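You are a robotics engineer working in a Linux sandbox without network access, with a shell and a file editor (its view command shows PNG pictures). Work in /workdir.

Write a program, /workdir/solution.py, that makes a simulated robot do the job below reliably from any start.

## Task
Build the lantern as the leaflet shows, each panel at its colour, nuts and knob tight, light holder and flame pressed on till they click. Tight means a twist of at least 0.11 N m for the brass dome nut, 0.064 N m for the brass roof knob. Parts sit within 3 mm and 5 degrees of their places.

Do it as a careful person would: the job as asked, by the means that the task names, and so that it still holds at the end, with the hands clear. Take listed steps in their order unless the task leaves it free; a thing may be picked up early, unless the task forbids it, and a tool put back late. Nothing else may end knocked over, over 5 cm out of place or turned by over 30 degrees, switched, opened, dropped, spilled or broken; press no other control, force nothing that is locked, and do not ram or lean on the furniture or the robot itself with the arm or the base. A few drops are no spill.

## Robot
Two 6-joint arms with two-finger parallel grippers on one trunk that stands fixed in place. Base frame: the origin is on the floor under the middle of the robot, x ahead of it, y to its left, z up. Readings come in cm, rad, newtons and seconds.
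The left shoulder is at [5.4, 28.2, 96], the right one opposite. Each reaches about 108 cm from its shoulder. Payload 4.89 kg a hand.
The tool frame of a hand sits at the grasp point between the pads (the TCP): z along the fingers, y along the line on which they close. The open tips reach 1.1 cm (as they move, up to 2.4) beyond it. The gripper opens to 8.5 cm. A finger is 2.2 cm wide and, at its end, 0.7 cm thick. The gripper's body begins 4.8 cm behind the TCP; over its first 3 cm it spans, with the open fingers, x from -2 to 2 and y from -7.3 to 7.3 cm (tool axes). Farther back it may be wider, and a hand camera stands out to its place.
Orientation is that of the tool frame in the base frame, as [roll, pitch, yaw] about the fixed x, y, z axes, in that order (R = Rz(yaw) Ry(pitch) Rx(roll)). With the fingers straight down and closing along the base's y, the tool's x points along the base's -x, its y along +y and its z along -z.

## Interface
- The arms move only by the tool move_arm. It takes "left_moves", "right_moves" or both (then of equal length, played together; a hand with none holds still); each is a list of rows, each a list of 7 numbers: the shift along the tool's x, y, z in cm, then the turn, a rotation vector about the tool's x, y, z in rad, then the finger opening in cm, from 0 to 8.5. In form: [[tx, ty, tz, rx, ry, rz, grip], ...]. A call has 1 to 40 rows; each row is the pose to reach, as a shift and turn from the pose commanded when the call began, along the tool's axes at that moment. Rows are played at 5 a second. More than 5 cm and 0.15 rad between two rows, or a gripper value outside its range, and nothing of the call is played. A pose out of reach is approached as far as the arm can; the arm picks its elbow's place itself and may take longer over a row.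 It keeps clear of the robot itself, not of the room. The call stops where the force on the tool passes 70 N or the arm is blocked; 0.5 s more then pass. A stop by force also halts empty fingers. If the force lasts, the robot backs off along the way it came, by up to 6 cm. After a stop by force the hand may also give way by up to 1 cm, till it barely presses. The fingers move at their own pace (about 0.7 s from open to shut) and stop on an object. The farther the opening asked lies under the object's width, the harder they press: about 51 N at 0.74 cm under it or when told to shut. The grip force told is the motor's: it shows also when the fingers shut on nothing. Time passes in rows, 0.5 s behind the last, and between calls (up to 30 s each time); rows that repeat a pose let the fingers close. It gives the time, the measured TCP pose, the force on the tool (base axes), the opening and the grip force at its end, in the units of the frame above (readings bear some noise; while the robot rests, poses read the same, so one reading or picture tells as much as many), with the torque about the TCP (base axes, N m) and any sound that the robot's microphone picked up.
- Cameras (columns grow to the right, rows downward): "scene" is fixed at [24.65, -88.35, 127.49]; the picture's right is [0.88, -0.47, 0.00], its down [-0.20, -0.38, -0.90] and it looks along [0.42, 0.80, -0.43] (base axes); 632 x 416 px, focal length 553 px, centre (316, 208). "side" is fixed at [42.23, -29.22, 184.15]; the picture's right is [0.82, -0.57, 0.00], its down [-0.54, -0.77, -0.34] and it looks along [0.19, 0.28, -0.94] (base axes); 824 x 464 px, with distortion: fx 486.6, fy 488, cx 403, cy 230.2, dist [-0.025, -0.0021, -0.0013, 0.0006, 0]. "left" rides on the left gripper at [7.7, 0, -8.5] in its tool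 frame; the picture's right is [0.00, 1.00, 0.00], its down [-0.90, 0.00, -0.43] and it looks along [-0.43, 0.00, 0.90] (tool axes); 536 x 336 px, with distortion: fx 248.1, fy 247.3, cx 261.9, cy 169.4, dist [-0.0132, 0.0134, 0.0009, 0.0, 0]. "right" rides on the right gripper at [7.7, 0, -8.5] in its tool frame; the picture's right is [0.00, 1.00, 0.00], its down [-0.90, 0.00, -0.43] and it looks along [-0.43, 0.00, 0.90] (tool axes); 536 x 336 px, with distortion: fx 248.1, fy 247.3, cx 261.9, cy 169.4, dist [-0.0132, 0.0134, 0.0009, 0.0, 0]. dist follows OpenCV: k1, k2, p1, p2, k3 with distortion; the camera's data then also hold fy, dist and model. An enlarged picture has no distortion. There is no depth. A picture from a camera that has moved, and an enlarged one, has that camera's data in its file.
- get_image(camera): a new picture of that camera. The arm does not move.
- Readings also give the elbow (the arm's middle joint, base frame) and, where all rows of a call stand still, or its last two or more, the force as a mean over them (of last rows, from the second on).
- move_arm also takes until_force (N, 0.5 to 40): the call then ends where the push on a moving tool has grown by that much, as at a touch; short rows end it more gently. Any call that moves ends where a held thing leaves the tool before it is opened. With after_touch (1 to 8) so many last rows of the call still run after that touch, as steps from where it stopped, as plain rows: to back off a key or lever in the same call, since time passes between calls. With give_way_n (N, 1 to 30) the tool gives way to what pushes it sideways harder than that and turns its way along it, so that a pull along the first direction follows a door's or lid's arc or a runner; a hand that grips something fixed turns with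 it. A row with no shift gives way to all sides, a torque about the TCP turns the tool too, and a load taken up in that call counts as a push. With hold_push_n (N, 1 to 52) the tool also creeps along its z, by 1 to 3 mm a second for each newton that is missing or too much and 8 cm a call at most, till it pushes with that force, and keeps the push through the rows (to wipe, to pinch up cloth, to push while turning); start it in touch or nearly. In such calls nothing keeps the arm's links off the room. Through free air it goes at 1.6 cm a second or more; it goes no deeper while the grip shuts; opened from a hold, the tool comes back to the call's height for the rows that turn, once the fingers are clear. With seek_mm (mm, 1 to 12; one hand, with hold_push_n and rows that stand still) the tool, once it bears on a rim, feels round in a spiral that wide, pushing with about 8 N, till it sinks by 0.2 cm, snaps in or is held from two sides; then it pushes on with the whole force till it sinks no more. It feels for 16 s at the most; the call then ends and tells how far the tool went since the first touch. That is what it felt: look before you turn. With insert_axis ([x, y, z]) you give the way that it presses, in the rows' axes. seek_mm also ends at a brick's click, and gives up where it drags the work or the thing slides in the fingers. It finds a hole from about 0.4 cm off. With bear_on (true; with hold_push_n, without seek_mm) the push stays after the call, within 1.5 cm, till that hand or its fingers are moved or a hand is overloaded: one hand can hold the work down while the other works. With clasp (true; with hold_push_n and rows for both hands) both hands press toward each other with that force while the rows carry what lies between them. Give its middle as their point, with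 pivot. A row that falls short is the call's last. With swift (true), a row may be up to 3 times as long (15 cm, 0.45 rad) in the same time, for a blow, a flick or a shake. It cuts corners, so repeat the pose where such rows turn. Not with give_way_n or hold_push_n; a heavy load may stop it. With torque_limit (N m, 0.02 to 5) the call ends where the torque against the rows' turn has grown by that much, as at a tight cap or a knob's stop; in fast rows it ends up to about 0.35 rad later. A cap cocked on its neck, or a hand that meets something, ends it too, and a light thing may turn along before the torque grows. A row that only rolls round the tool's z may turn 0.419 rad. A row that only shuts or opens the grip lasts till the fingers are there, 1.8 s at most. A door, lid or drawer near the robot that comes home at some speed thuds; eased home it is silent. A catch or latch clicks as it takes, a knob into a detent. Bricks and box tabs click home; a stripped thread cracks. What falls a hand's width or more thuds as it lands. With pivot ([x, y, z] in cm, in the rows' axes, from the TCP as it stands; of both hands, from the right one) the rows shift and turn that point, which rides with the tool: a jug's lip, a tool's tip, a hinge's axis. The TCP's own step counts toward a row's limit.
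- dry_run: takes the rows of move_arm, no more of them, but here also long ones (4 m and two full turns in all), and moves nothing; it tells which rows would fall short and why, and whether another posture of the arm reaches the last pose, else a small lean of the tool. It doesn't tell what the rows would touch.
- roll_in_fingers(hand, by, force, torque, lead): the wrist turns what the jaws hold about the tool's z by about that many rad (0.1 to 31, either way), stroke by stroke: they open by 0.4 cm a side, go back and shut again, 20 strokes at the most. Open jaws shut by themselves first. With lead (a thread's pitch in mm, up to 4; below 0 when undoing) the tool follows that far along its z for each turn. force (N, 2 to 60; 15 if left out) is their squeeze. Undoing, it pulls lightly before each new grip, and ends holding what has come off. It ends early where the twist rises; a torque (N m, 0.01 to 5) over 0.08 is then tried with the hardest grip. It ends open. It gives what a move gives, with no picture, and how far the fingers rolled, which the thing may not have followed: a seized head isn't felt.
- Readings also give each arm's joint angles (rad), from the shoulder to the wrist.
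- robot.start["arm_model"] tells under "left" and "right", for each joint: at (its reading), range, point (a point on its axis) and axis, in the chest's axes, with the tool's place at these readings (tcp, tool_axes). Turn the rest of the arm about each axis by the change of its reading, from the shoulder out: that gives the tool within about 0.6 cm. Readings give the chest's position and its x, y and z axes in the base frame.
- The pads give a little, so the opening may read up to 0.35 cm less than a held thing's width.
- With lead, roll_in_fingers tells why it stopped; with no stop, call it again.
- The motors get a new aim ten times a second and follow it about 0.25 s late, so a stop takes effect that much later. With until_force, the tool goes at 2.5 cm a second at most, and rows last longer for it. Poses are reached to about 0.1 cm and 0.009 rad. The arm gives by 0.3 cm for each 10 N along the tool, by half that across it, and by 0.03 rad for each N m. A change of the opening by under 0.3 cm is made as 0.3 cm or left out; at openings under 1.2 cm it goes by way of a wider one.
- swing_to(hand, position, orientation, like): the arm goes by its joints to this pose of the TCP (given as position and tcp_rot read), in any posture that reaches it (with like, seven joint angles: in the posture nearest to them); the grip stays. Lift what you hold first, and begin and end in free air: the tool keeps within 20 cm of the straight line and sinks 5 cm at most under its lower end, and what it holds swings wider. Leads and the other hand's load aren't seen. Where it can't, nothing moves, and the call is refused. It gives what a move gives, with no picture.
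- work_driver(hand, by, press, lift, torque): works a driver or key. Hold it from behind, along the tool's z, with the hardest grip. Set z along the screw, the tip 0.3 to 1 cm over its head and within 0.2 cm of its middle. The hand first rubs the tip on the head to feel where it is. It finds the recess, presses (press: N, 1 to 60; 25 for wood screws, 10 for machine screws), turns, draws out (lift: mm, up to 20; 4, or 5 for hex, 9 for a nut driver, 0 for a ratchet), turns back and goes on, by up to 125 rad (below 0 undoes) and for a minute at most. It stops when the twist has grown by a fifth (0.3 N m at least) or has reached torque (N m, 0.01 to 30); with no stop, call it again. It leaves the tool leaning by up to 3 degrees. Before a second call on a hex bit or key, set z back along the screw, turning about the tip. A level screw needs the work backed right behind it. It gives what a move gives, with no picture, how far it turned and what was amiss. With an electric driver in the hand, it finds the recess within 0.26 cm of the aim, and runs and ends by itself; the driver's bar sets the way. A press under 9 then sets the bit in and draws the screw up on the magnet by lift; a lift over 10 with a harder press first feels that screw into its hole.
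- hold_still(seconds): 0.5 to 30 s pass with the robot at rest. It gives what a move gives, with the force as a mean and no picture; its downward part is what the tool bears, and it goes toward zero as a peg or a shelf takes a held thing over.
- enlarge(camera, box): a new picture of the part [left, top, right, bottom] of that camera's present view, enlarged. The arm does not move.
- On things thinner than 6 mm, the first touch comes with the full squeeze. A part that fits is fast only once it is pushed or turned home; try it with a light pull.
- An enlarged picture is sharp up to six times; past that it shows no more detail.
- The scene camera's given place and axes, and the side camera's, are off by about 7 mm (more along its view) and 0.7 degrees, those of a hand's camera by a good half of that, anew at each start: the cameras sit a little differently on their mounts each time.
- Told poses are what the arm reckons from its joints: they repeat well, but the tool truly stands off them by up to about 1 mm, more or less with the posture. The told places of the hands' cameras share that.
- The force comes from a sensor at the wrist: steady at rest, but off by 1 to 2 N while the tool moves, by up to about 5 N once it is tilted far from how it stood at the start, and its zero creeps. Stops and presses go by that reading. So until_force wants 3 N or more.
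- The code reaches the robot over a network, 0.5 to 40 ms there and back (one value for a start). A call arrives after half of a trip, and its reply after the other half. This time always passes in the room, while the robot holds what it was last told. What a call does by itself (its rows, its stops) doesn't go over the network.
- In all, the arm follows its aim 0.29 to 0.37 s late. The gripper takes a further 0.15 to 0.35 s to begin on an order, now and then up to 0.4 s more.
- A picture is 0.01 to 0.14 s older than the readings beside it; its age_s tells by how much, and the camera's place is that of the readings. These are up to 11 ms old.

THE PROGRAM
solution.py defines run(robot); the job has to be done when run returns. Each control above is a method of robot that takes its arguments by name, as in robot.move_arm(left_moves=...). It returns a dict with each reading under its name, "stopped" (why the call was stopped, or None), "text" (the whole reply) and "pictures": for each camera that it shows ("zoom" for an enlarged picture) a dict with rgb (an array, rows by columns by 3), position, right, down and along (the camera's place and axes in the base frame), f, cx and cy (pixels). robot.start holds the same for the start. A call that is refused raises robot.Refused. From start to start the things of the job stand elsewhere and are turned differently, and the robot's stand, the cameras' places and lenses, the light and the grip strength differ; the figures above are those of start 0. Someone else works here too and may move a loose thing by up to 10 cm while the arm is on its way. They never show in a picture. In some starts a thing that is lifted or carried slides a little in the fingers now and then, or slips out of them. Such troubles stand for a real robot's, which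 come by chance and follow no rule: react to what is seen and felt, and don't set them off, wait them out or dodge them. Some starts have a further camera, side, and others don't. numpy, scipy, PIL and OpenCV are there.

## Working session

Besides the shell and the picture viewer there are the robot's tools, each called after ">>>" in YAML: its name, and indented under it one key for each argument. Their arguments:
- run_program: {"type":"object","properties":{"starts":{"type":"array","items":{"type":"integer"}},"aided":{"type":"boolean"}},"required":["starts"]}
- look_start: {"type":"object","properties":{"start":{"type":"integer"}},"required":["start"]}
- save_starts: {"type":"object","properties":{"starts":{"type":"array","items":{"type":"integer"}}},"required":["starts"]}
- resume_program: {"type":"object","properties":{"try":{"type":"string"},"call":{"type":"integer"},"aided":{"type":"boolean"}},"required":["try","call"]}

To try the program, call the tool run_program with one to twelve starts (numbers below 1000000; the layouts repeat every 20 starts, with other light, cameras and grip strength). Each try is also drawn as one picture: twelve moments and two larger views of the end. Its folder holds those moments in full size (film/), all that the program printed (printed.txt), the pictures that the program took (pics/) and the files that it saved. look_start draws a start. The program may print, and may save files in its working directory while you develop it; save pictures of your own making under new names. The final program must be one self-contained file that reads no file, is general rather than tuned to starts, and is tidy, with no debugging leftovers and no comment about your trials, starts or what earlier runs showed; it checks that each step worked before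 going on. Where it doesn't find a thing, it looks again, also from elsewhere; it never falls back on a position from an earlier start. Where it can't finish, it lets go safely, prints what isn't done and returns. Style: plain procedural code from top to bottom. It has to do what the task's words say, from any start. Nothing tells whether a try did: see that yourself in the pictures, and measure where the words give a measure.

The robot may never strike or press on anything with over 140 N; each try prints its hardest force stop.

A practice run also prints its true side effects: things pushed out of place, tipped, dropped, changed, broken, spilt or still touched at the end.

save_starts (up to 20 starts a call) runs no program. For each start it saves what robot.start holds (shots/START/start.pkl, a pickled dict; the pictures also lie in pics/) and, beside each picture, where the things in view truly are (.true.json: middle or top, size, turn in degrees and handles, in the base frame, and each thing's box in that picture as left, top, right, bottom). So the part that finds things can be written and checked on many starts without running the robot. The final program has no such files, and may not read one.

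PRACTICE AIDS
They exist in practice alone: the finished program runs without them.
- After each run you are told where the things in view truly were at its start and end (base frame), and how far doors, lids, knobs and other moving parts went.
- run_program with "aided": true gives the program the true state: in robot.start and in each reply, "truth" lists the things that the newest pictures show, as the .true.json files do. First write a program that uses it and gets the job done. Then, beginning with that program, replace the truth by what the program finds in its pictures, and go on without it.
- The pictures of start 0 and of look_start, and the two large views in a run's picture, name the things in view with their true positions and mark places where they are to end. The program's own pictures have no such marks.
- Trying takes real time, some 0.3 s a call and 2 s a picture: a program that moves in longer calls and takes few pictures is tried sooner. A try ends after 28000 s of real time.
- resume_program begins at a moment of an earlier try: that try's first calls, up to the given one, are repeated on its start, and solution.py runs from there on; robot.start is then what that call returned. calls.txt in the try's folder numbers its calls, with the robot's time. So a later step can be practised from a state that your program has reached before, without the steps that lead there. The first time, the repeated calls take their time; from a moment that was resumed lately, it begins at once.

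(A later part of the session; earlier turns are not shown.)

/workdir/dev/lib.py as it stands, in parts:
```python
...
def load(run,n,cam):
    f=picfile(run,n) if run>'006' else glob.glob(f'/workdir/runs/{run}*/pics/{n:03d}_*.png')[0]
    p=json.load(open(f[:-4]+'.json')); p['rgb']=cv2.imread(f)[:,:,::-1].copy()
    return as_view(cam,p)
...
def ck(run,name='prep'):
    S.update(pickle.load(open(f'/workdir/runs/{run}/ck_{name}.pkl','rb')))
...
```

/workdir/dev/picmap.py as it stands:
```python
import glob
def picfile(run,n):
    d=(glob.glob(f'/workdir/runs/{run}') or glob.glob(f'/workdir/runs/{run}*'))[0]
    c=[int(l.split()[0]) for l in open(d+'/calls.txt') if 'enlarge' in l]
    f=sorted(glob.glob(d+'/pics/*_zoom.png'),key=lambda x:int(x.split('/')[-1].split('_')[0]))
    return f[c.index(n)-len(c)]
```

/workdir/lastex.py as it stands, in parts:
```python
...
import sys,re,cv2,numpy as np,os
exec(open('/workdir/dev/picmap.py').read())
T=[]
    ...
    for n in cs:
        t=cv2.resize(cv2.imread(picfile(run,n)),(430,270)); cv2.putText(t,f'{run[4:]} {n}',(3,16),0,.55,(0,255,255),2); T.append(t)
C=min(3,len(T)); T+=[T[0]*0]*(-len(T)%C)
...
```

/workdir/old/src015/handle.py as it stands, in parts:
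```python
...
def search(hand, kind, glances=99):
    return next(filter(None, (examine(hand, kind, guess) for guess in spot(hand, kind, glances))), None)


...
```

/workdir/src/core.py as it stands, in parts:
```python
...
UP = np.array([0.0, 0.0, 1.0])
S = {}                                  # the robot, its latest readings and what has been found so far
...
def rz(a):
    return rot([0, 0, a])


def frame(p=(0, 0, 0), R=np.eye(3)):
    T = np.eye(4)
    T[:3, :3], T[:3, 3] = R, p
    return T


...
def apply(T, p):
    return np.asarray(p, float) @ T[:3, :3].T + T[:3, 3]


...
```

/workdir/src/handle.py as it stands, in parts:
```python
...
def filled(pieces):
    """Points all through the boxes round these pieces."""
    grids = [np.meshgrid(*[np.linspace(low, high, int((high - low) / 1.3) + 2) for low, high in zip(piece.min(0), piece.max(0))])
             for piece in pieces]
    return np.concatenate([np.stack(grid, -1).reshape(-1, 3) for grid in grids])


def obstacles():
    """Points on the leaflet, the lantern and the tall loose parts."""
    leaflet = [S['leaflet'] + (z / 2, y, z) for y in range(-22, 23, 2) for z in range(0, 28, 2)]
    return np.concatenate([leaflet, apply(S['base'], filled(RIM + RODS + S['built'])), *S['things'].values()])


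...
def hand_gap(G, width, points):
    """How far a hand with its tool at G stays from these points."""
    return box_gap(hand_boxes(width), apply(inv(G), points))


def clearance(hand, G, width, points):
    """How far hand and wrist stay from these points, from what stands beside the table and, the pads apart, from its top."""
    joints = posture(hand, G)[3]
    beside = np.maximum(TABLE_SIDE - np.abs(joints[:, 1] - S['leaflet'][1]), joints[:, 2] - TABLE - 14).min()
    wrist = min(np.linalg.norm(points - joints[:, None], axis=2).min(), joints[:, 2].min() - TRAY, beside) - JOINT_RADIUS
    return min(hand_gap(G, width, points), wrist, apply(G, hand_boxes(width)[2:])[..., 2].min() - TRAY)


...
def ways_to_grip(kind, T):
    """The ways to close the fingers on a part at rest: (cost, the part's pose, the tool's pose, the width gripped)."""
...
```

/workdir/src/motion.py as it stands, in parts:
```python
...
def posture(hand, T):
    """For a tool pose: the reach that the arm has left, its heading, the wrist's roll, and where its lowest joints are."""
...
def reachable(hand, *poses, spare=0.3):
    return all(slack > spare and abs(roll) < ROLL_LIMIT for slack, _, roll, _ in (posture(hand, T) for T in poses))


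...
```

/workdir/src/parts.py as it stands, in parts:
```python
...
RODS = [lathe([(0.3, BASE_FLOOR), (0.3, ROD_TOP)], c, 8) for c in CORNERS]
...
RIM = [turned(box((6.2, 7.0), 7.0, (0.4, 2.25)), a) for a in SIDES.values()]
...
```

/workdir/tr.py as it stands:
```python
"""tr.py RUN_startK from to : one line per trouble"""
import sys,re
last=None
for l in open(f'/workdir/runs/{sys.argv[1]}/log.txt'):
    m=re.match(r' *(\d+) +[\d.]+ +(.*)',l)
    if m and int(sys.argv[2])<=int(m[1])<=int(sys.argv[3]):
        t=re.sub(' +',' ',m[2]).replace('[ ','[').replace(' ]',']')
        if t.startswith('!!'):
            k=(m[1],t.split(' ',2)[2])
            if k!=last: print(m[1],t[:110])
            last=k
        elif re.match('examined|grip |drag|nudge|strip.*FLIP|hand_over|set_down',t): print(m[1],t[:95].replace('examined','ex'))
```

View /tmp/a.png

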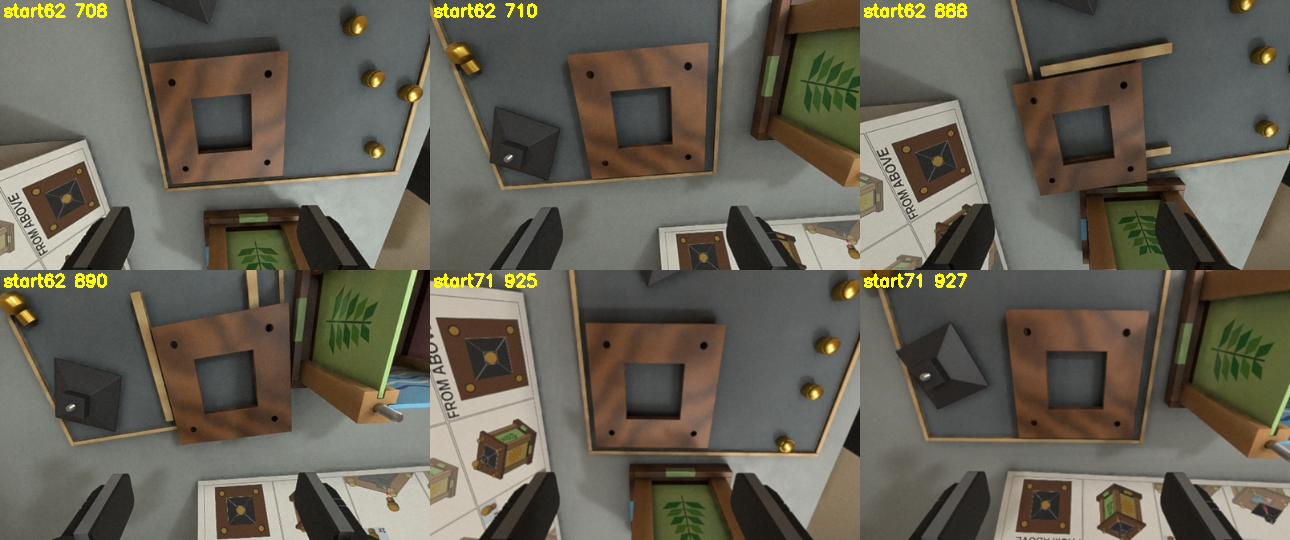

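```bash
cd /workdir && cat > /tmp/t3.py <<'E'
import os
os.environ['PARTS']='core motion vision parts detect handle steps'
exec(open('/workdir/dev/lib.py').read())
for run,T in (('025_start62',frame((80.65,-36.43,75.67),rz(np.radians(4.5)))),('025_start71',frame((75.91,-26.82,75.78),rz(np.radians(-.5))))):
    ck(run,'square'); S['failed']=[]
    print(run,S['base'][:3,3],S['leaflet'],{k:v.mean(0).round(1) for k,v in S['things'].items() if k[0]=='roof'})
    tall=obstacles()
    for cost,P,G,w in ways_to_grip('frame',T):
        hand='right'
        j=posture(hand,G)[3]
        parts={'leaf':tall[:23*14],'lant':apply(S['base'], filled(RIM + RODS + S['built'])),'things':np.concatenate(list(S['things'].values()))}
        print(G[:3,3].round(1),G[:3,0].round(1),reachable(hand,G,frame(3*UP)@G),[round(min(clearance(hand,frame(d*UP)@G,g,tall) for d in (0,3,7,11)),2) for g in (5.21,4.5)],{k:round(min(hand_gap(frame(d*UP)@G,4.5,v) for d in (0,3,7,11)),2) for k,v in parts.items()}, round(posture(hand,G)[2],2))
E
python3 /tmp/t3.py; sed -n 1,136p src/motion.py
```

```text
025_start62 [ 76.202 -16.298  74.03 ] [ 90.746 -16.228  74.03 ] {('roof', 0): array([ 81.2, -35.9,  76.7])}
[ 85.7 -36.   77.7] [ 0.1 -1.   0. ] True [0.0, 0.01] {'leaf': 2.06, 'lant': 8.68, 'things': 0.01} 1.74
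[ 85.7 -36.   77.7] [-0.1  1.   0. ] True [0.0, 0.01] {'leaf': 2.06, 'lant': 4.6, 'things': 0.01} -1.4
[ 80.2 -31.3  77.7] [1.  0.1 0. ] False [0.0, 0.01] {'leaf': 6.12, 'lant': 2.07, 'things': 0.01} -3.03
[ 80.2 -31.3  77.7] [-1.  -0.1  0. ] True [0.0, 0.01] {'leaf': 9.23, 'lant': 2.07, 'things': 0.01} 0.12
[ 75.6 -36.8  77.7] [-0.1  1.   0. ] True [0.0, 0.01] {'leaf': 11.04, 'lant': 4.99, 'things': 0.01} -1.37
[ 75.6 -36.8  77.7] [ 0.1 -1.   0. ] True [0.0, 0.01] {'leaf': 11.04, 'lant': 9.08, 'things': 0.01} 1.77
[ 81.1 -41.5  77.7] [-1.  -0.1  0. ] True [0.0, 0.0] {'leaf': 8.91, 'lant': 12.27, 'things': 0.0} 0.25
[ 81.1 -41.5  77.7] [1.  0.1 0. ] True [0.0, 0.0] {'leaf': 5.68, 'lant': 12.27, 'things': 0.0} -2.89
025_start71 [71.986 -8.939 74.083] [86.475 -8.814 74.083] {('roof', 0): array([ 74.8, -42.4,  76.7])}
[ 81.  -26.9  77.8] [-0. -1.  0.] True [2.27, 2.51] {'leaf': 2.51, 'lant': 6.42, 'things': 7.15} 1.54
[ 81.  -26.9  77.8] [0. 1. 0.] True [2.27, 2.51] {'leaf': 2.51, 'lant': 2.66, 'things': 8.65} -1.6
[ 76.  -21.7  77.8] [ 1. -0.  0.] False [0.0, 0.0] {'leaf': 6.25, 'lant': 0.0, 'things': 9.63} 3.04
[ 76.  -21.7  77.8] [-1.  0.  0.] True [0.0, 0.0] {'leaf': 9.48, 'lant': 0.0, 'things': 9.63} -0.11
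[ 70.8 -26.8  77.8] [0. 1. 0.] True [2.46, 2.46] {'leaf': 11.62, 'lant': 2.46, 'things': 9.09} -1.61
[ 70.8 -26.8  77.8] [-0. -1.  0.] True [np.float64(4.78), np.float64(4.67)] {'leaf': 11.62, 'lant': 6.3, 'things': 7.25} 1.53
[ 75.9 -31.9  77.8] [-1.  0.  0.] True [0.26, 0.5] {'leaf': 9.56, 'lant': 9.95, 'things': 0.5} 0.04
[ 75.9 -31.9  77.8] [ 1. -0.  0.] False [0.26, 0.5] {'leaf': 6.32, 'lant': 9.95, 'things': 0.5} -3.1


# ---------------------------------------------------------------- the arms

OTHER = {'left': 'right', 'right': 'left'}
ARM_SPAN, WRIST_SIDE, WRIST_OFFSET, HAND_LENGTH, ROLL_LIMIT = 81.7, 13.4, 10.0, 24.2, 2.97


def note(reply):
    S['now'] = reply
    S['clicked'] = S['clicked'] or 'snap' in reply['text']
    return reply


def tcp(hand):
    now = S['now']
    return frame(now[hand + '_position'], Rotation.from_euler('xyz', now[hand + '_tcp_rot']).as_matrix())


def opening(hand):
    return S['now'][hand + '_gripper_width']


def force(hand):
    return vec(*S['now'][hand + '_force'])


def tip_reach(width):
    """How far the fingertips stand beyond the TCP at this opening."""
    return float(np.interp(width, (0, 1.5, 3, 4, 5, 6, 7, 8.5), (2.36, 2.40, 2.31, 2.22, 2.08, 1.87, 1.6, 1.06)))


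def finger_shapes(width):
    """Convex pieces, in tool axes, that cover both fingers."""
    tip, y = tip_reach(width), width / 2
    pad = box(1.15, (y, y + 0.9), (tip - 3.9, tip + 0.05))
    link = np.r_[box(1.8, (y, y + 3.0), (tip - 4.5, tip - 3.6)), box(1.9, (0.5, 7.0), (-8, -7))]
    return [piece * (1, side, 1) for piece in (pad, link) for side in (1, -1)]


def posture(hand, T):
    """For a tool pose: the reach that the arm has left, its heading, the wrist's roll, and where its lowest joints are."""
    side = 1 if hand == 'right' else -1
    wrist = T[:3, 3] - HAND_LENGTH * T[:3, 2] - S['shoulder', hand]
    heading = bearing(wrist) - side * np.arcsin(min(1.0, WRIST_SIDE / norm(wrist[:2])))
    across = level(heading + QUARTER)
    axis = np.cross(T[:3, 2], across)
    joint = wrist - WRIST_OFFSET * unit(axis)
    inward, back = side * T[:3, 2] @ across, max(0.0, -T[:3, 2] @ level(heading))
    sound = inward < 0.85 and np.hypot(min(0.0, inward) / 0.6, back / 0.75) < 1      # beyond this the wrist may flip over
    slack = ARM_SPAN - np.hypot(joint @ level(heading), joint[2]) if sound else -10.0
    roll = np.arctan2(-axis @ T[:3, 1], -axis @ T[:3, 0])
    return slack, heading, roll, S['shoulder', hand] + [joint, joint - side * WRIST_SIDE * across]


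def reachable(hand, *poses, spare=0.3):
    return all(slack > spare and abs(roll) < ROLL_LIMIT for slack, _, roll, _ in (posture(hand, T) for T in poses))


def swing_and_yaw(T):
    axis = np.cross(-UP, T[:3, 2])
    swing = axis * np.arctan2(norm(axis), -T[2, 2]) / max(norm(axis), 1e-9)
    return swing, bearing(-rot(-swing) @ T[:3, 0])


def between(hand, A, B, step, turn):
    """Poses along the straight way from A to B; the wrist rolls the way round that its joint allows."""
    (swing_a, yaw_a), (swing_b, yaw_b) = swing_and_yaw(A), swing_and_yaw(B)
    allowed = sum(posture(hand, B)[1:3]) - sum(posture(hand, A)[1:3])
    spin = allowed + wrap(yaw_b - yaw_a - allowed)
    n = int(np.ceil(max(1.0, norm(B[:3, 3] - A[:3, 3]) / step, (abs(spin) + norm(swing_b - swing_a)) / turn)))
    return [frame(A[:3, 3] + t * (B[:3, 3] - A[:3, 3]),
                  rot(swing_a + t * (swing_b - swing_a)) @ down((0, 0, 0), yaw_a + t * spin)[:3, :3])
            for t in np.arange(1, n + 1) / n]


def play(hand, poses, **options):
    """One move_arm call through these poses. Keeps track of the pose that is commanded afterwards."""
    start = S['aim', hand]
    steps = [inv(start) @ T for T in poses]
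    rows = [[float(x) for x in (*D[:3, 3], *rotvec(D[:3, :3]), S['grip', hand])] for D in steps]
    reply = note(S['robot'].move_arm(**{hand + '_moves': rows}, **options))
    now, aim = tcp(hand), poses[-1]
    way = aim[:3, 3] - start[:3, 3]
    if reply['stopped'] and norm(way) > 1e-3:
        aim = frame(start[:3, 3] + unit(way) * ((now[:3, 3] - start[:3, 3]) @ unit(way)), aim[:3, :3])
    if norm(now[:3, 3] - aim[:3, 3]) > (0.15 if norm(force(hand)) < 2.5 and not options else 0.6):
        aim = frame(now[:3, 3], aim[:3, :3])
    S['aim', hand] = now if norm(rotvec(now[:3, :3].T @ aim[:3, :3])) > 0.04 else aim
    if 'left the tool' in (reply['stopped'] or ''):
        S['aim', hand] = now
        loser = OTHER[hand] if OTHER[hand] + ' hand' in reply['stopped'] else hand
        if S['held', loser]:
            raise Trouble('the %s slipped out of the fingers' % part_with(loser))
        return play(hand, poses[int(np.argmin([norm((T - now)[:3, 3]) for T in poses])):], **options)     # it was only touched
    return reply


def part_with(hand):
    """Notes that the load has left the hand, and where. Returns its name."""
    kind, H = S['held', hand]
    S['held', hand], S['last'] = None, tcp(hand) @ H
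    return kind


def go(hand, *targets, grip=None, step=4.0):
    """Moves through free air, by straight lines, from target to target."""
    if grip is not None:
        S['grip', hand] = grip
    poses = [S['aim', hand]]
    for T in targets:
        poses += between(hand, poses[-1], T, min(step, 2.5) if S['held', hand] else step, 0.14) + [T]
    poses = poses[1:]
    while poses:
        turned = [norm(rotvec(S['aim', hand][:3, :3].T @ T[:3, :3])) > 2.9 for T in poses[:40]]
        n = turned.index(True) if any(turned) else len(turned)
        reply = play(hand, poses[:n])
        if reply['stopped']:
            raise Trouble('the %s hand was stopped on its way: %s' % (hand, reply['stopped']))
        poses = poses[n:]
    if norm(tcp(hand)[:3, 3] - targets[-1][:3, 3]) > 0.5:
        play(hand, between(hand, S['aim', hand], targets[-1], 2.0, 0.14)[:39] + [targets[-1]])
    if norm(tcp(hand)[:3, 3] - targets[-1][:3, 3]) > 1.5:
        raise Trouble('the %s hand did not get where it was sent' % hand)


def begin(robot):
    S.clear()
    S.update(robot=robot, built=[], done=[], things={}, around=[], last=None, failed=[], attempt=0, clicked=False)
    start = note(robot.start)
    for hand in OTHER:
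        S['aim', hand], S['grip', hand], S['held', hand] = tcp(hand), 8.5, None
        S['shoulder', hand] = vec(*start['chest position']) + start['arm_model'][hand]['point'][0]
        S['lens', hand] = as_view(hand, start['pictures'][hand])
        S['mount', hand] = inv(tcp(hand)) @ S['lens', hand]['told']
        S['fix', hand] = np.eye(4)
```

```bash
cd /workdir && f=$(ls runs/025_start62/pics/*_zoom.json | head -1); cat $f | cut -c1-600; python3 - <<'E'
s=open('/tmp/t4.py').read()
s=s.replace(r"+(\S+) +(\S+)',l)",r"+(\S+) +([\d.]+)',l)")
s=s.replace("if 'enlarge' in l and '536, 336' in l and '[0, 0,' in l and 'right' in l and 30<int(l.split()[0])<c]","if 'enlarge' in l and 20<int(l.split()[0])<c]\n    F=sorted(glob.glob(f'runs/{run}/pics/*_zoom.json'),key=lambda x:int(x.split('/')[-1].split('_')[0]))\n    C=[int(l.split()[0]) for l in open(f'runs/{run}/calls.txt') if 'enlarge' in l]\n    J={n:json.load(open(f)) for n,f in zip(C[::-1],F[::-1])}\n    calls=[n for n in calls if J[n]['f']<f0(J) and J[n]['position'][1]<-15][:9]")
s=s.replace("def one(run):","def f0(J): return min(j['f'] for j in J.values())*1.08\ndef one(run):")
open('/tmp/t4.py','w').write(s)
E
timeout 570 python3 /tmp/t4.py | cut -c1-200 | head -70
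```

```text
{"position": [54.32, -13.95, 118.49], "right": [-0.0006, 1.0, -0.0019], "down": [0.9027, 0.0014, 0.4302], "along": [0.4302, -0.0016, -0.9027], "f": 243.4, "cx": 264.5, "cy": 167.5, "age_s": 0.035}
170 127 161
true [[0.51  0.54  0.64  0.74  0.79 ]
 [0.09  0.2   0.722 0.89  1.044]]
false [[0.66  0.7   0.72  0.788 0.8  ]
 [0.25  0.34  0.8   0.958 1.06 ]]
wrong first 22
023_start48 913 [(0.78, 0.05, False, [86.0, -27.0]), (0.7, 0.99, True, [85.0, -41.0])]
023_start54 42 [(0.79, 0.95, False, [90.0, -56.0]), (0.71, 0.35, False, [87.0, -41.0])]
023_start54 631 [(0.79, 0.88, False, [90.0, -56.0]), (0.67, 0.32, False, [87.0, -40.0])]
023_start54 633 [(0.72, 0.9, False, [90.0, -56.0])]
023_start54 635 [(0.73, 0.87, False, [91.0, -56.0]), (0.68, 0.31, False, [87.0, -41.0])]
023_start54 638 [(0.74, 0.9, False, [90.0, -56.0]), (0.65, 0.47, False, [87.0, -42.0])]
023_start54 676 [(0.8, 0.94, False, [91.0, -57.0]), (0.68, 0.27, False, [86.0, -41.0])]
023_start57 42 [(0.7, 0.32, False, [87.0, -43.0]), (0.66, 0.77, True, [82.0, -58.0])]
023_start58 725 [(0.62, 0.17, False, [85.0, -15.0])]
023_start58 727 [(0.63, 0.12, False, [85.0, -15.0])]
023_start59 988 [(0.79, 0.06, False, [82.0, -29.0]), (0.7, 1.08, True, [92.0, -48.0]), (0.53, 0.02, False, [93.0, -32.0])]
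025_start61 69 [(0.69, 0.34, False, [92.0, -38.0]), (0.69, 1.13, True, [90.0, -52.0])]
025_start62 42 [(0.67, 0.37, False, [81.0, -36.0]), (0.66, 0.96, False, [84.0, -51.0])]
025_start62 99 [(0.71, 0.32, False, [81.0, -36.0]), (0.65, 0.93, False, [85.0, -51.0])]
025_start62 141 [(0.67, 0.26, False, [81.0, -36.0]), (0.66, 0.9, False, [84.0, -51.0])]
025_start62 706 [(0.72, 0.28, False, [81.0, -36.0]), (0.65, 0.93, False, [85.0, -51.0])]
025_start65 141 [(0.7, 0.32, False, [84.0, -41.0]), (0.69, 0.88, True, [88.0, -54.0])]
025_start68 42 [(0.75, 0.9, False, [85.0, -42.0]), (0.67, 0.26, False, [87.0, -28.0])]
025_start68 105 [(0.75, 0.86, False, [85.0, -42.0]), (0.67, 0.18, False, [87.0, -27.0])]
025_start68 142 [(0.75, 0.86, False, [85.0, -42.0]), (0.67, 0.27, False, [87.0, -28.0])]
025_start71 101 [(0.76, 0.38, False, [77.0, -27.0]), (0.73, 0.88, True, [75.0, -42.0])]
025_start71 922 [(0.76, 0.35, False, [77.0, -26.0]), (0.73, 0.87, True, [75.0, -42.0])]
```

```bash
cd /workdir && python3 lg.py 025_start66 1225 1345 'move|!!|hold|exam|roll|meas.*(rod|nut n2 sh 0.[4-9])|is_there' | cut -c1-210 | head -70
```

```text
1228 2328.9 move r {u3.0} [65.87 -32.82 77.46] F [1. -0.9 -2.] w 3.16 | 
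1230 2332.8 move r {u4.0} [65.9 -32.81 80.46] F [1. -1.6 -2.3] w 1.76 | 
1231 2332.8 hold #400 r nut fits 4 sh 0.41 d [0. -0. -0.] rot [-0. -0. 0.]
1234 2339.6 seems_unmoved right
1235 2339.6 -> seems_unmoved 1.0
1236 2339.6 hold #405 r nut fits 4 sh 0.34 d [0. -0. 0.] rot [-0. -0. 0.]
1238 2340.8 hold #409 r nut fits 4 sh 0.30 d [0. -0. 0.01] rot [-0. -0. 0.]
1240 2344.5 move r {u4.0} [74.15 -17.34 92.94] F [0.5 -1.5 -2.4] w 1.76 | 
1242 2347.8 move r {u3.0} [74.23 -17.42 92.28] F [1.1 -1.8 -2.3] w 1.76 | s8 TOUCH
1243 2399.7 roll r {'hand': 'right', 'by': 13, 'force': 15, 'torque': 0.16, 'lead': 0.8} [74.29 -17.45 92.04] F [0.8 -1.5 -2.4] w 2.72 | fingers rolled: 13.003 strokes: 6
1247 2455.5 roll r {'hand': 'right', 'by': 13, 'force': 15, 'torque': 0.16, 'lead': 0.8} [74.26 -17.53 91.86] F [0.8 -1.5 -2.1] w 2.6 | fingers rolled: 13.003 strokes: 6
1251 2517.2 roll r {'hand': 'right', 'by': 13, 'force': 15, 'torque': 0.16, 'lead': 0.8} [74.16 -17.58 91.71] F [1. -1.9 -2.3] w 2.6 | fingers rolled: 11.327 strokes: 7 stopped: the twist at the wrist rose to t
1251 2517.2 is_there nut
1257 2527.6 meas #410 nut n2 sh 0.92 [73.99 -17.62 88.98] yaw 0.4 tilt 0.0 
1257 2527.6 -> is_there 1.0
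1262 2535.3 meas #411 rod n2 sh 0.67 [83.99 -17.73 89.82] yaw 0.4 tilt 0.0 
1262 2535.3 is_there nut
1262 2535.3 -> is_there 0.0
1268 2546.0 meas #412 nut n2 sh 0.50 [68.11 -28.5 74.82] yaw 2.4 tilt 2.2 ag 0.82
1268 2546.0 examined nut q 1.35 [68.09 -28.53 74.82] yaw 2.4 tilt 0.0
1273 2553.2 move r {u3.0} [68.07 -28.45 77.5] F [0.9 -1.7 -2.2] w 3.16 | 
1275 2557.1 move r {u4.0} [68.07 -28.48 80.48] F [1. -1.3 -2.8] w 1.79 | 
1276 2557.1 hold #422 r nut fits 4 sh 0.41 d [0. -0. -0.] rot [-0. -0. 0.]
1279 2563.9 seems_unmoved right
1280 2563.9 -> seems_unmoved 1.0
1281 2563.9 hold #424 r nut fits 1 sh 0.44 d [0. -0. 0.] rot [-0. -0. 0.]
1283 2565.0 hold #428 r nut fits 4 sh 0.33 d [0. -0. -0.] rot [-0. -0. 0.]
1285 2568.7 move r {u4.0} [83.95 -17.71 92.93] F [1.3 -1.8 -2.7] w 1.79 | 
1286 2570.8 move r {u3.0} [83.96 -17.72 92.28] F [0.9 -1.7 -2.2] w 1.79 | s8 TOUCH
1287 2622.7 roll r {'hand': 'right', 'by': 13, 'force': 15, 'torque': 0.16, 'lead': 0.8} [84.02 -17.78 92.11] F [0.8 -1.7 -2.8] w 2.76 | fingers rolled: 13.003 strokes: 6
1292 2678.8 roll r {'hand': 'right', 'by': 13, 'force': 15, 'torque': 0.16, 'lead': 0.8} [84. -17.81 91.95] F [1.1 -1.9 -2.9] w 2.76 | fingers rolled: 13.003 strokes: 6
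1294 2738.6 roll r {'hand': 'right', 'by': 13, 'force': 15, 'torque': 0.16, 'lead': 0.8} [83.97 -17.89 91.73] F [1.1 -2. -2.7] w 2.72 | fingers rolled: 11.327 strokes: 7 stopped: the twist at the wrist rose to 
1294 2738.6 is_there nut
1300 2748.9 meas #429 nut n2 sh 0.63 [83.91 -17.93 88.94] yaw 0.4 tilt 0.1 
1300 2748.9 -> is_there 0.0
1300 2748.9 !! screw_on the nut does not go tight
1300 2748.9 !! put_nut the nut does not go tight
1314 2768.7 meas #431 rod n2 sh 0.26 [83.76 -17.9 89.85] yaw -1.3 tilt 0.0 
1314 2768.7 is_there nut
1319 2776.0 meas #432 nut n2 sh 0.81 [83.88 -17.93 88.99] yaw -1.3 tilt 0.0 
1319 2776.0 -> is_there 1.0
1321 2781.6 move r {u4.0} [83.91 -17.86 91.89] F [1.3 -1.9 -2.3] w 3.0 | 
1322 2794.2 roll r {'hand': 'right', 'by': 13, 'force': 15, 'torque': 0.16, 'lead': 0.8} [83.92 -17.91 91.9] F [1.2 -2.1 -2.3] w 2.6 | fingers rolled: 0.0 strokes: 2 stopped: the twist at the wrist rose to the 
1322 2794.2 is_there nut
1328 2804.3 meas #433 nut n2 sh 0.89 [83.89 -17.92 88.96] yaw -1.2 tilt 0.0 
1328 2804.3 -> is_there 1.0
1333 2812.2 meas #434 rod n2 sh 0.69 [74.16 -7.66 89.78] yaw -1.3 tilt 0.0 
1333 2812.2 is_there nut
1333 2812.2 -> is_there 0.0
1339 2822.4 meas #435 nut n2 sh 0.46 [68.09 -43.5 74.83] yaw 0.9 tilt 1.6 ag 0.82
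1339 2822.4 examined nut q 1.32 [68.08 -43.52 74.83] yaw 0.9 tilt 0.0
1343 2827.9 move r {u3.0} [68. -43.48 77.51] F [0.9 -2.5 -2.3] w 3.16 | 
1345 2831.9 move r {u4.0} [68.02 -43.48 80.51] F [1. -2.5 -3.1] w 1.72 | 
```

```bash
cd /workdir && python3 tr.py 025_start66 1400 2200 | cut -c1-150 | head -90
```

```text
1509 !! enter the roof does not go in
1637 !! enter the roof does not go in
1780 !! enter the roof does not go in
1790 set_down right
1810 ex roof q 1.80 [67.61 -60.45 74.08] yaw -0.0 tilt 0.0
1810 grip right [67.61 -60.45 79.33] z [0. 0. -1.] x [-1. 0. 0.] w 2.36 3.76
1857 ex knob q 1.64 [72.73 -47.17 75.46] yaw -155.0 tilt 81.7
1857 grip right [70.31 -47.46 77.29] z [0.32 0.04 -0.95] x [-0.94 -0.11 -0.32] w 2.2 3.6
1866 set_down right
1868 !! set_down the knob slipped out of the fingers
1889 ex knob q 1.62 [67.5 -39. 75.72] yaw 50.1 tilt 91.4
1889 grip right [68.63 -42.01 77.2] z [-0.23 0.6 -0.76] x [0.27 -0.72 -0.64] w 2.2 3.6
1899 set_down right
1915 ex knob q 1.66 [75.13 -29.37 74.69] yaw 0.7 tilt 0.0
1915 grip right [75.13 -29.37 77.65] z [0. 0. -1.] x [-0.97 0.25 0.] w 2.2 3.6
1925 !! hover the knob slipped out of the fingers
1945 ex knob q 1.64 [74.99 -25.49 75.48] yaw -90.4 tilt 79.8
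1945 grip right [75.77 -28.59 77.29] z [-0.16 0.62 -0.76] x [0.19 -0.74 -0.64] w 2.2 3.6
1954 set_down right
1957 !! set_down the knob slipped out of the fingers
1978 ex knob q 1.48 [69.68 -23.39 73.61] yaw 0.7 tilt 0.0
1978 grip right [68.76 -23.4 76.75] z [0.39 0. -0.92] x [-0.92 -0.01 -0.39] w 2.2 3.6
1988 !! take something is in the way of the fingers at the knob
2007 ex knob q 1.50 [69.67 -23.41 73.67] yaw 0.8 tilt 0.0
2007 grip left [68.75 -23.43 76.8] z [0.39 0.01 -0.92] x [0.92 0.01 0.39] w 2.2 3.6
2019 !! take the fingers did not close on the knob
2039 ex knob q 1.57 [69.72 -23.07 77.19] yaw 177.5 tilt 178.8
2039 grip right [67.97 -23.72 76.78] z [0.74 0.26 -0.62] x [0.59 0.21 0.78] w 2.2 3.6
2048 !! take the fingers did not close on the knob
2068 ex knob q 0.00 [69.72 -23.07 77.16] yaw 177.5 tilt 178.8
2074 ex knob q 1.57 [74.94 -20.8 74.97] yaw -141.2 tilt 80.9
2074 grip right [72.72 -23.1 76.76] z [0.45 0.46 -0.76] x [-0.53 -0.55 -0.64] w 2.2 3.6
2074 nudge knob
2080 !! take the knob lies where no hand can take it
2099 ex knob q 0.00 [77.4 -23. 75.26] yaw 177.3 tilt 74.3
2105 ex knob q 1.66 [77.22 -20.94 74.99] yaw -142.9 tilt 81.6
2105 grip right [76.67 -23.37 76.83] z [0.08 0.33 -0.94] x [-0.21 -0.92 -0.34] w 2.2 3.6
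2112 !! take something is in the way of the fingers at the knob
2131 ex knob q 1.66 [77.24 -20.96 74.88] yaw -132.3 tilt 79.5
2131 grip right [75.97 -23.82 76.7] z [0.38 0.52 -0.76] x [-0.45 -0.62 -0.64] w 2.2 3.6
2139 !! take something is in the way of the fingers at the knob
2158 ex knob q 1.68 [77.24 -20.97 74.79] yaw -130.8 tilt 78.2
2158 grip right [77.11 -24.08 76.65] z [-0.11 0.64 -0.76] x [0.13 -0.75 -0.64] w 2.2 3.6
2168 set_down right
2172 !! set_down the knob slipped out of the fingers
2193 ex knob q 0.00 [77.66 -15.16 78.27] yaw 0.0 tilt 0.0
2197 ex knob q 0.00 [78.62 -14.56 75.87] yaw 0.0 tilt 0.0
```

```bash
cd /workdir && python3 lg.py 025_start66 1385 1420 | cut -c1-190 | head -40; python3 lg.py 025_start66 1810 1856 | cut -c1-190 | head -40;  python3 lg.py 025_start66 1857 2200 'move|!!|hold|free_p|bring' | cut -c1-220 | head -70
```

```text
1385 3053.4 move r {u25.0} [88.06 -45.16 83.48] F [0.7 -2.3 -3.8] w 2.41 | 
1386 3053.4 hold #467 r roof fits 6 sh 0.39 d [-0. 0. -0.01] rot [0. -0. -0.]
1389 3061.5 seems_unmoved right
1390 3061.5 meas #468 top n1 sh 0.87 [79.03 -12.76 87.81] yaw -0.9 tilt 0.2 
1390 3061.5 -> seems_unmoved 1.0
1390 3061.5 bring right
1391 3061.5 hold #483 r roof fits 15 sh 0.33 d [0. -0. 0.] rot [-0. -0. 0.]
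1393 3062.8 hold #498 r roof fits 15 sh 0.63 d [-0.04 0. 0.44] rot [0. 0.19 -0.01]
1394 3064.3 -> bring [78.62 -12.74 94.96] yaw 178.2 tilt 169.3
1395 3066.8 move r {u4.0} [78.63 -12.76 95.] F [0.8 -2.1 -3.7] w 2.41 | 
1395 3066.8 -> hover [78.62 -12.74 94.96] yaw 178.2 tilt 169.3
1397 3070.2 move r {u3.0} [78.62 -12.75 94.57] F [0.9 -2.1 -2.8] w 2.41 | s7 TOUCH
1399 3073.5 move r {u3.0} [78.64 -12.76 94.57] F [0.7 -1.9 -2.7] w 2.41 | s6 TOUCH
1404 3080.0 move r {u3.0} [78.69 -12.73 94.59] F [1.2 -1.9 -2.8] w 2.41 | s6 TOUCH
1406 3083.1 move r {u3.0} [78.57 -12.69 94.57] F [0.4 -2.6 -3.6] w 2.41 | s6 TOUCH
1408 3086.5 move r {u3.0} [78.64 -12.75 94.57] F [0.7 -2.3 -2.6] w 2.41 | s7 TOUCH
1414 3094.0 move r {u3.0} [78.7 -12.68 94.56] F [0.7 -3.2 -3.8] w 2.41 | s6 TOUCH
1418 3099.6 move r {u3.0} [78.51 -12.77 94.56] F [0.7 -2.1 -2.9] w 2.41 | s7 TOUCH
1810 3616.3 meas #567 roof n2 sh 0.83 [67.61 -60.43 74.08] yaw -0.0 tilt 0.3 ag 0.87
1810 3616.3 meas #568 roof n2 sh 0.83 [67.61 -60.43 74.07] yaw -0.0 tilt 0.4 ag 0.87
1810 3616.3 meas #569 roof n2 sh 0.47 [67.09 -62.19 78.03] yaw -82.1 tilt 135.8 ag 0.72
1810 3616.3 examined roof q 1.80 [67.61 -60.45 74.08] yaw -0.0 tilt 0.0
1810 3616.3 take roof
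1810 3616.3 grip right [67.61 -60.45 79.33] z [0. 0. -1.] x [-1. 0. 0.] w 2.36 3.76
1813 3620.2 meas #570 roof n1 sh 0.90 [67.64 -60.4 74.08] yaw -0.0 tilt 0.1 
1813 3620.2 meas #571 roof n4 sh 0.85 [67.62 -60.41 74.1] yaw -0.1 tilt 0.2 
1815 3623.7 move r {u3.0} [67.61 -60.36 79.36] F [-0.3 -1.4 -2.4] w 3.72 | 
1817 3627.7 move r {u25.0} [67.65 -60.41 82.36] F [0.5 -1.6 -3.1] w 2.41 | 
1818 3627.7 hold #572 r roof fits 1 sh 0.60 d [0. -0. 0.] rot [-0. -0.01 0.]
1821 3636.6 seems_unmoved right
1822 3636.6 meas #573 top n1 sh 0.87 [79.03 -12.78 87.81] yaw -0.9 tilt 0.2 
1822 3636.6 -> seems_unmoved 1.0
1822 3636.6 bring right
1823 3636.6 hold #574 r roof fits 1 sh 0.43 d [-0. -0. -0.01] rot [-0. 0. -0.]
1825 3637.8 hold #575 r roof fits 1 sh 0.44 d [-0. -0. -0.01] rot [-0. 0. 0.]
1826 3638.9 -> bring [78.96 -12.79 94.44] yaw 179.3 tilt 179.9
1827 3641.4 move r {u4.0} [79.1 -12.58 94.37] F [0.1 -1.7 -2.6] w 2.41 | 
1827 3641.4 -> hover [78.96 -12.79 94.44] yaw 179.3 tilt 179.9
1836 3653.1 move r {u3.0} [78.99 -12.81 93.45] F [-0.8 -1.3 -1.8] w 2.41 | s8 TOUCH
1838 3655.7 move r {u5.0} [79.01 -12.8 93.46] F [-0.2 -1.5 -1.9] w 2.41 | s5 TOUCH
1845 3667.5 meas #576 roof n2 sh 0.98 [79.03 -12.8 88.2] yaw -0.7 tilt 0.1 
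1845 3667.5 -> is_there 1.0
1845 3667.5 CHECKPOINT roof
1845 3667.5 put_knob
1851 3676.0 meas #577 roof n2 sh 0.98 [79.03 -12.8 88.21] yaw -0.8 tilt 0.2 
1851 3676.0 screw_on knob
1851 3676.0 -> is_there 0.0
1851 3676.0 locate knob
1853 3678.9 detect knob z74.3 0.81(71,-47)t79 0.43(72,-12)t79 0.37(73,-11)t79
1864 3694.5 move r {u3.0} [70.27 -47.45 77.49] F [-0.2 -0.8 -2.8] w 3.56 | 
1866 3698.2 move r {u4.0} [70.29 -47.44 80.54] F [0.4 -1.6 -3.9] w 2.27 | 
1867 3698.2 hold #589 r knob fits 5 sh 0.27 d [0.01 -0. 0.03] rot [-0. 0. -0.]
1867 3698.2 free_place right
1867 3698.2 -> free_place [74.34 -44.4 74.64] yaw 90.0 tilt 2.7
1868 3700.0 move r {} [74.23 -45.89 82.55] F [0. -1.5 -3.2] w 0.0 | s5 (right hand): the held thing left the tool; the commanded pose is now the measured one
1868 3700.0 !! set_down the knob slipped out of the fingers
1868 3700.0 !! screw_on the knob slipped out of the fingers
1868 3700.0 !! put_knob the knob slipped out of the fingers
1897 3746.3 move r {u3.0} [68.6 -42.09 77.29] F [1.4 0.6 2.1] w 3.6 | 
1899 3750.1 move r {u4.0} [68.61 -42.05 80.32] F [1.6 0.4 1.3] w 2.27 | 
1900 3750.1 hold #603 r knob fits 5 sh 0.43 d [0.01 0. 0.02] rot [0. 0. 0.]
1900 3750.1 free_place right
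1900 3750.1 -> free_place [75. -29.34 74.6] yaw 108.0 tilt 0.0
1902 3759.0 bring right 0
1903 3759.0 hold #608 r knob fits 5 sh 0.38 d [0.01 -0. -0.01] rot [-0. 0. -0.]
1905 3760.4 hold #613 r knob fits 5 sh 0.40 d [0.01 -0. -0.] rot [-0. -0. 0.]
1906 3761.6 -> bring [75.47 -30.77 77.77] yaw 108.0 tilt 128.7
1907 3764.6 move r {u3.0} [75.5 -30.71 77.92] F [1.9 0.9 3.8] w 2.27 | s12 TOUCH
1920 3788.0 move r {u3.0} [75.14 -29.3 77.7] F [0.5 -1. -2.2] w 3.6 | 
1922 3791.7 move r {u4.0} [75.13 -29.31 80.7] F [0.2 -0.8 -3.2] w 2.24 | 
1923 3791.7 hold #621 r knob fits 1 sh 0.47 d [-0. -0. -0.03] rot [-0. -0. -0.]
1925 3796.6 move r {} [76.01 -29.28 98.89] F [0. -1.2 -2.2] w 0.0 | heard: thud s8 (right hand): the held thing left the tool; the commanded pose is now the measured one
1925 3796.6 !! hover the knob slipped out of the fingers
1925 3796.6 !! screw_on the knob slipped out of the fingers
1925 3796.6 !! put_knob the knob slipped out of the fingers
1952 3840.5 move r {u3.0} [75.77 -28.58 77.36] F [1.5 0. 1.8] w 3.6 | 
1954 3844.5 move r {u4.0} [75.76 -28.57 80.31] F [1.5 -0.1 0.9] w 2.27 | 
1955 3844.5 hold #631 r knob fits 1 sh 0.44 d [-0.01 0. -0.01] rot [0. 0. 0.]
1955 3844.5 free_place right
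1955 3844.5 -> free_place [66.34 -17.85 74.6] yaw 90.0 tilt 0.0
1957 3848.8 move r {} [69.46 -22.24 99.45] F [1.9 0.2 1.3] w 0.0 | heard: thud s8 (right hand): the held thing left the tool; the commanded pose is now the measured one
1957 3848.8 !! set_down the knob slipped out of the fingers
1957 3848.8 !! screw_on the knob slipped out of the fingers
1957 3848.8 !! put_knob the knob slipped out of the fingers
1988 3894.3 move r {u3.0} [68.78 -23.32 77.14] F [0.8 -1.2 -2.8] w 3.6 | s9 TOUCH
1988 3894.3 !! take something is in the way of the fingers at the knob
1988 3894.3 !! screw_on something is in the way of the fingers at the knob
1988 3894.3 !! put_knob something is in the way of the fingers at the knob
2017 3946.4 move l {u3.0} [68.66 -23.37 77.14] F [1.6 0.8 2.3] w 3.64 | 
2019 3953.5 !! take the fingers did not close on the knob
2019 3953.5 !! screw_on the fingers did not close on the knob
2019 3953.5 !! put_knob the fingers did not close on the knob
2046 4014.3 move r {u3.0} [67.96 -23.75 76.87] F [2.1 -1.1 -1.2] w 3.6 | s20 TOUCH
2048 4017.2 !! take the fingers did not close on the knob
2048 4017.2 !! screw_on the fingers did not close on the knob
2048 4017.2 !! put_knob the fingers did not close on the knob
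2078 4075.0 move r {u3.0} [70.18 -22.12 76.64] F [1.1 -0.7 -1.7] w 0.0 | s14 TOUCH
2080 4078.7 move r {u4.0} [72.91 -22.27 76.75] F [0.1 -0.8 -2.6] w 0.0 | 
2080 4078.7 !! take the knob lies where no hand can take it
2080 4078.7 !! screw_on the knob lies where no hand can take it
2080 4078.7 !! put_knob the knob lies where no hand can take it
2112 4129.1 move r {u3.0} [76.63 -23.37 77.58] F [1.3 -0.5 -1.] w 3.6 | s9 TOUCH
2112 4129.1 !! take something is in the way of the fingers at the knob
2112 4129.1 !! screw_on something is in the way of the fingers at the knob
2112 4129.1 !! put_knob something is in the way of the fingers at the knob
2139 4169.8 move r {u3.0} [75.93 -23.78 77.58] F [2.2 -0.6 0.] w 3.64 | s9 TOUCH
2139 4169.8 !! take something is in the way of the fingers at the knob
2139 4169.8 !! screw_on something is in the way of the fingers at the knob
2139 4169.8 !! put_knob something is in the way of the fingers at the knob
2165 4212.0 move r {u3.0} [77.06 -24.07 77.19] F [0.6 0.1 2.6] w 3.68 | s9 TOUCH
2168 4217.1 move r {u4.0} [77.07 -24.06 80.29] F [1.4 -0.5 0.8] w 2.31 | 
2169 4217.1 hold #700 r knob fits 5 sh 0.31 d [-0.01 -0. -0.01] rot [-0. 0. 0.]
2169 4217.1 free_place right
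2169 4217.1 -> free_place [65.92 -16.32 74.6] yaw 67.1 tilt 0.0
2172 4223.1 move r {} [73.56 -22.27 99.73] F [1.6 -0.2 1.2] w 0.0 | heard: thud s9 (right hand): the held thing left the tool; the commanded pose is now the measured one
2172 4223.1 !! set_down the knob slipped out of the fingers
2172 4223.1 !! screw_on the knob slipped out of the fingers
2172 4223.1 !! put_knob the knob slipped out of the fingers
2173 4225.0 move r {} [73.57 -22.29 99.73] F [1.4 -0.2 1.5] w 1.2 | heard: thud, thud
```

```bash
cd /workdir && cat > /tmp/t5.py <<'E'
import glob,re,collections,os
tot=collections.defaultdict(lambda:[0,0]); rows=[]
for d in sorted(glob.glob('runs/01[589]_start*')+glob.glob('runs/02[0135]_start*')):
    if not os.path.exists(d+'/log.txt'): continue
    L=open(d+'/log.txt').read().split('\n'); c=collections.defaultdict(lambda:[0,0]); kind=None; seen=set(); inj=False; lifted=False
    for l in L:
        m=re.search(r'^ *(\d+) +[\d.]+ take (\w+)',l)
        if m: kind=m.group(2); kind='panel' if kind in('blue','pink','green','yellow') else kind; inj=False; lifted=False
        if 'INJECT' in l or 'inject' in l: inj=True
        if kind and not lifted and re.search(r'move . \{u(4|25)\.0\}',l) and 'w 0.0' not in l[:90] or (kind and not lifted and 'left the tool' in l): lifted=True; c[kind][0]+=1
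        if 'left the tool' in l and kind and not inj: c[kind][1]+=1
    rows.append((os.path.basename(d),c))
    if sum(v[1] for v in c.values()):
        for k,v in c.items(): tot[k][0]+=v[0]; tot[k][1]+=v[1]
print({k:tuple(v) for k,v in tot.items()})
for r,c in rows:
    if any(v[1]>=2 for v in c.values()) or c.get('knob',[0,0])[1]: print(r,{k:tuple(v) for k,v in c.items() if v[1]}, sum(v[0] for v in c.values()))
E
python3 /tmp/t5.py; grep -n "gripper_force\|grip force" runs/025_start66/res.txt | head -2 | cut -c1-300; grep -E "^ *(1865|1866|1868|1925|1957) " runs/025_start66/res.txt | cut -c1-300
```

```text
{'right': (12, 12), 'left': (3, 3), 'flame': (24, 35), 'panel': (21, 21), 'post': (15, 15), 'nut': (24, 25), 'roof': (2, 2), 'frame': (1, 1), 'knob': (8, 8), 'holder': (2, 2)}
015_start11 {'right': (2, 2), 'left': (1, 1)} 3
015_start19 {'right': (2, 2), 'left': (1, 1)} 3
015_start3 {'left': (1, 1), 'right': (4, 4)} 5
018_start1 {'flame': (2, 3), 'panel': (3, 3)} 5
018_start4 {'flame': (2, 11)} 2
018_start7 {'flame': (1, 2), 'panel': (1, 1)} 2
019_start20 {'nut': (2, 2), 'roof': (1, 1)} 3
019_start22 {'frame': (1, 1), 'knob': (1, 1)} 2
019_start24 {'post': (3, 3), 'nut': (1, 1)} 4
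019_start26 {'nut': (2, 2)} 2
019_start27 {'holder': (1, 1), 'nut': (3, 4), 'knob': (1, 1)} 5
019_start31 {'flame': (1, 1), 'panel': (1, 1), 'nut': (4, 4)} 6
021_start37 {'flame': (2, 2)} 2
021_start38 {'flame': (2, 2), 'post': (1, 1)} 3
021_start44 {'post': (1, 1), 'panel': (2, 2)} 3
021_start47 {'flame': (1, 1), 'post': (2, 2)} 3
023_start48 {'nut': (3, 3)} 3
023_start51 {'post': (2, 2)} 2
023_start56 {'panel': (1, 1), 'nut': (2, 2)} 3
023_start57 {'panel': (2, 2), 'nut': (1, 1)} 3
023_start59 {'post': (1, 1), 'knob': (1, 1)} 2
025_start61 {'post': (1, 1), 'panel': (1, 1), 'knob': (1, 1)} 3
025_start65 {'flame': (1, 1), 'post': (1, 1), 'panel': (6, 6)} 8
025_start66 {'flame': (1, 1), 'post': (1, 1), 'knob': (4, 4)} 6
025_start69 {'nut': (2, 2)} 2
1865 r n3  move [0. 0. 0.] err mm [ 0.45 -0.12  0.57] rot mrad [-3. -2.  3.] F [ 0.  -0.9 -2.2] w 2.27 49N 
1866 r n7  move [0. 0. 3.] err mm [ 0.65 -0.02  0.97] rot mrad [-3. -2.  3.] F [ 0.4 -1.6 -3.9] w 2.27 49N {'until_force': 4.0}
```

```bash
cd /workdir && python3 - <<'E'
import cv2,numpy as np
exec(open('dev/picmap.py').read())
T=[]
for run,n in [('025_start66',c) for c in (1867,1900,1923,1955,2169,1386,1391,1393,1818)]:
    t=cv2.resize(cv2.imread(picfile(run,n)),(430,270)); cv2.putText(t,f'{run[4:]} {n}',(3,16),0,.55,(0,255,255),2); T.append(t)
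C=3; T+=[T[0]*0]*(-len(T)%C)
cv2.imwrite('/tmp/a.png',np.vstack([np.hstack(T[i:i+C]) for i in range(0,len(T),C)]))
E
```

```text
(no output)
```

View /tmp/a.png

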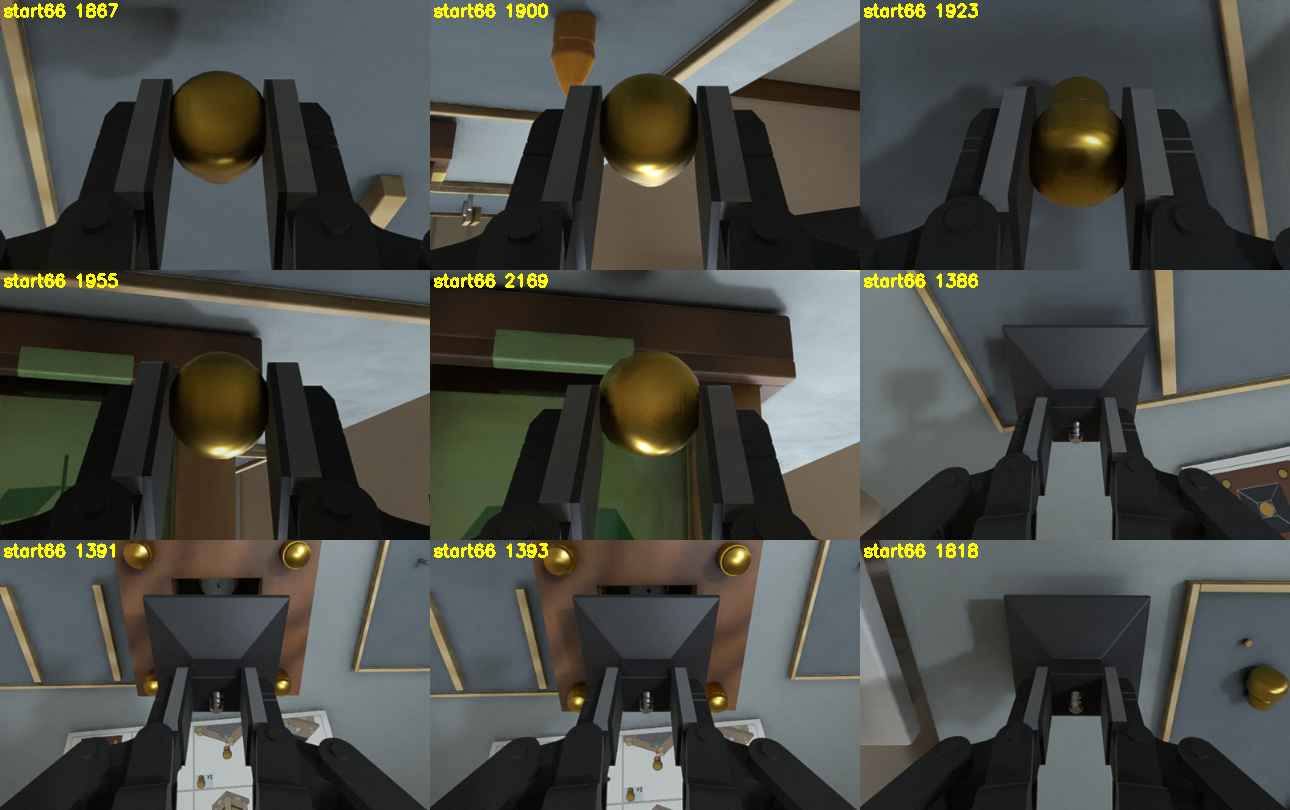

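```bash
cd /workdir && sed -i "s/r'move . \\\\{u(4|25)\\\\.0\\\\}'/r'until_force.: (4|25)\\\\.0'/" /tmp/t5.py && sed -i "s/glob.glob('runs\/01\[589\]_start\*')/glob.glob('runs\/019_start*')/" /tmp/t5.py && grep -n "until_force" /tmp/t5.py | cut -c1-200; python3 /tmp/t5.py | cut -c1-200; grep -E "^ *(1866|1868|1925|1957) " runs/025_start66/log.txt | cut -c1-400 | head -4
```

```text
10:        if kind and not lifted and re.search(r'until_force.: (4|25)\.0',l) and 'w 0.0' not in l[:90] or (kind and not lifted and 'left the tool' in l): lifted=True; c[kind][0]+=1
{'holder': (37, 2), 'light': (28, 0), 'flame': (70, 17), 'post': (211, 14), 'panel': (174, 16), 'frame': (31, 1), 'nut': (160, 25), 'roof': (33, 2), 'knob': (64, 8)}
019_start20 {'nut': (9, 2), 'roof': (2, 1)} 27
019_start22 {'frame': (2, 1), 'knob': (4, 1)} 24
019_start24 {'post': (8, 3), 'nut': (6, 1)} 26
019_start26 {'nut': (9, 2)} 27
019_start27 {'holder': (1, 1), 'nut': (17, 4), 'knob': (2, 1)} 35
019_start31 {'flame': (4, 1), 'panel': (4, 1), 'nut': (9, 4)} 24
021_start37 {'flame': (3, 2)} 16
021_start38 {'flame': (6, 2), 'post': (7, 1)} 23
021_start44 {'post': (8, 1), 'panel': (9, 2)} 22
021_start47 {'flame': (3, 1), 'post': (10, 2)} 21
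023_start48 {'nut': (7, 3)} 26
023_start51 {'post': (6, 2)} 23
023_start56 {'panel': (5, 1), 'nut': (7, 2)} 23
023_start57 {'panel': (8, 2), 'nut': (6, 1)} 25
023_start59 {'post': (8, 1), 'knob': (4, 1)} 27
025_start61 {'post': (9, 1), 'panel': (5, 1), 'knob': (3, 1)} 27
025_start65 {'flame': (3, 1), 'post': (5, 1), 'panel': (9, 6)} 27
025_start66 {'flame': (1, 1), 'post': (6, 1), 'knob': (5, 4)} 25
025_start69 {'nut': (6, 2)} 27
1866 3698.2    move r {'until_force': 4.0} [ 70.29 -47.44  80.54] F [ 0.4 -1.6 -3.9] w 2.27 | 
1866 3698.2 set_down right
1868 3700.0    move r {} [ 74.23 -45.89  82.55] F [ 0.  -1.5 -3.2] w 0.0 | stopped in row 5 (right hand): the held thing left the tool; the commanded pose is now the measured one
1868 3700.0 !! set_down the knob slipped out of the fingers
```

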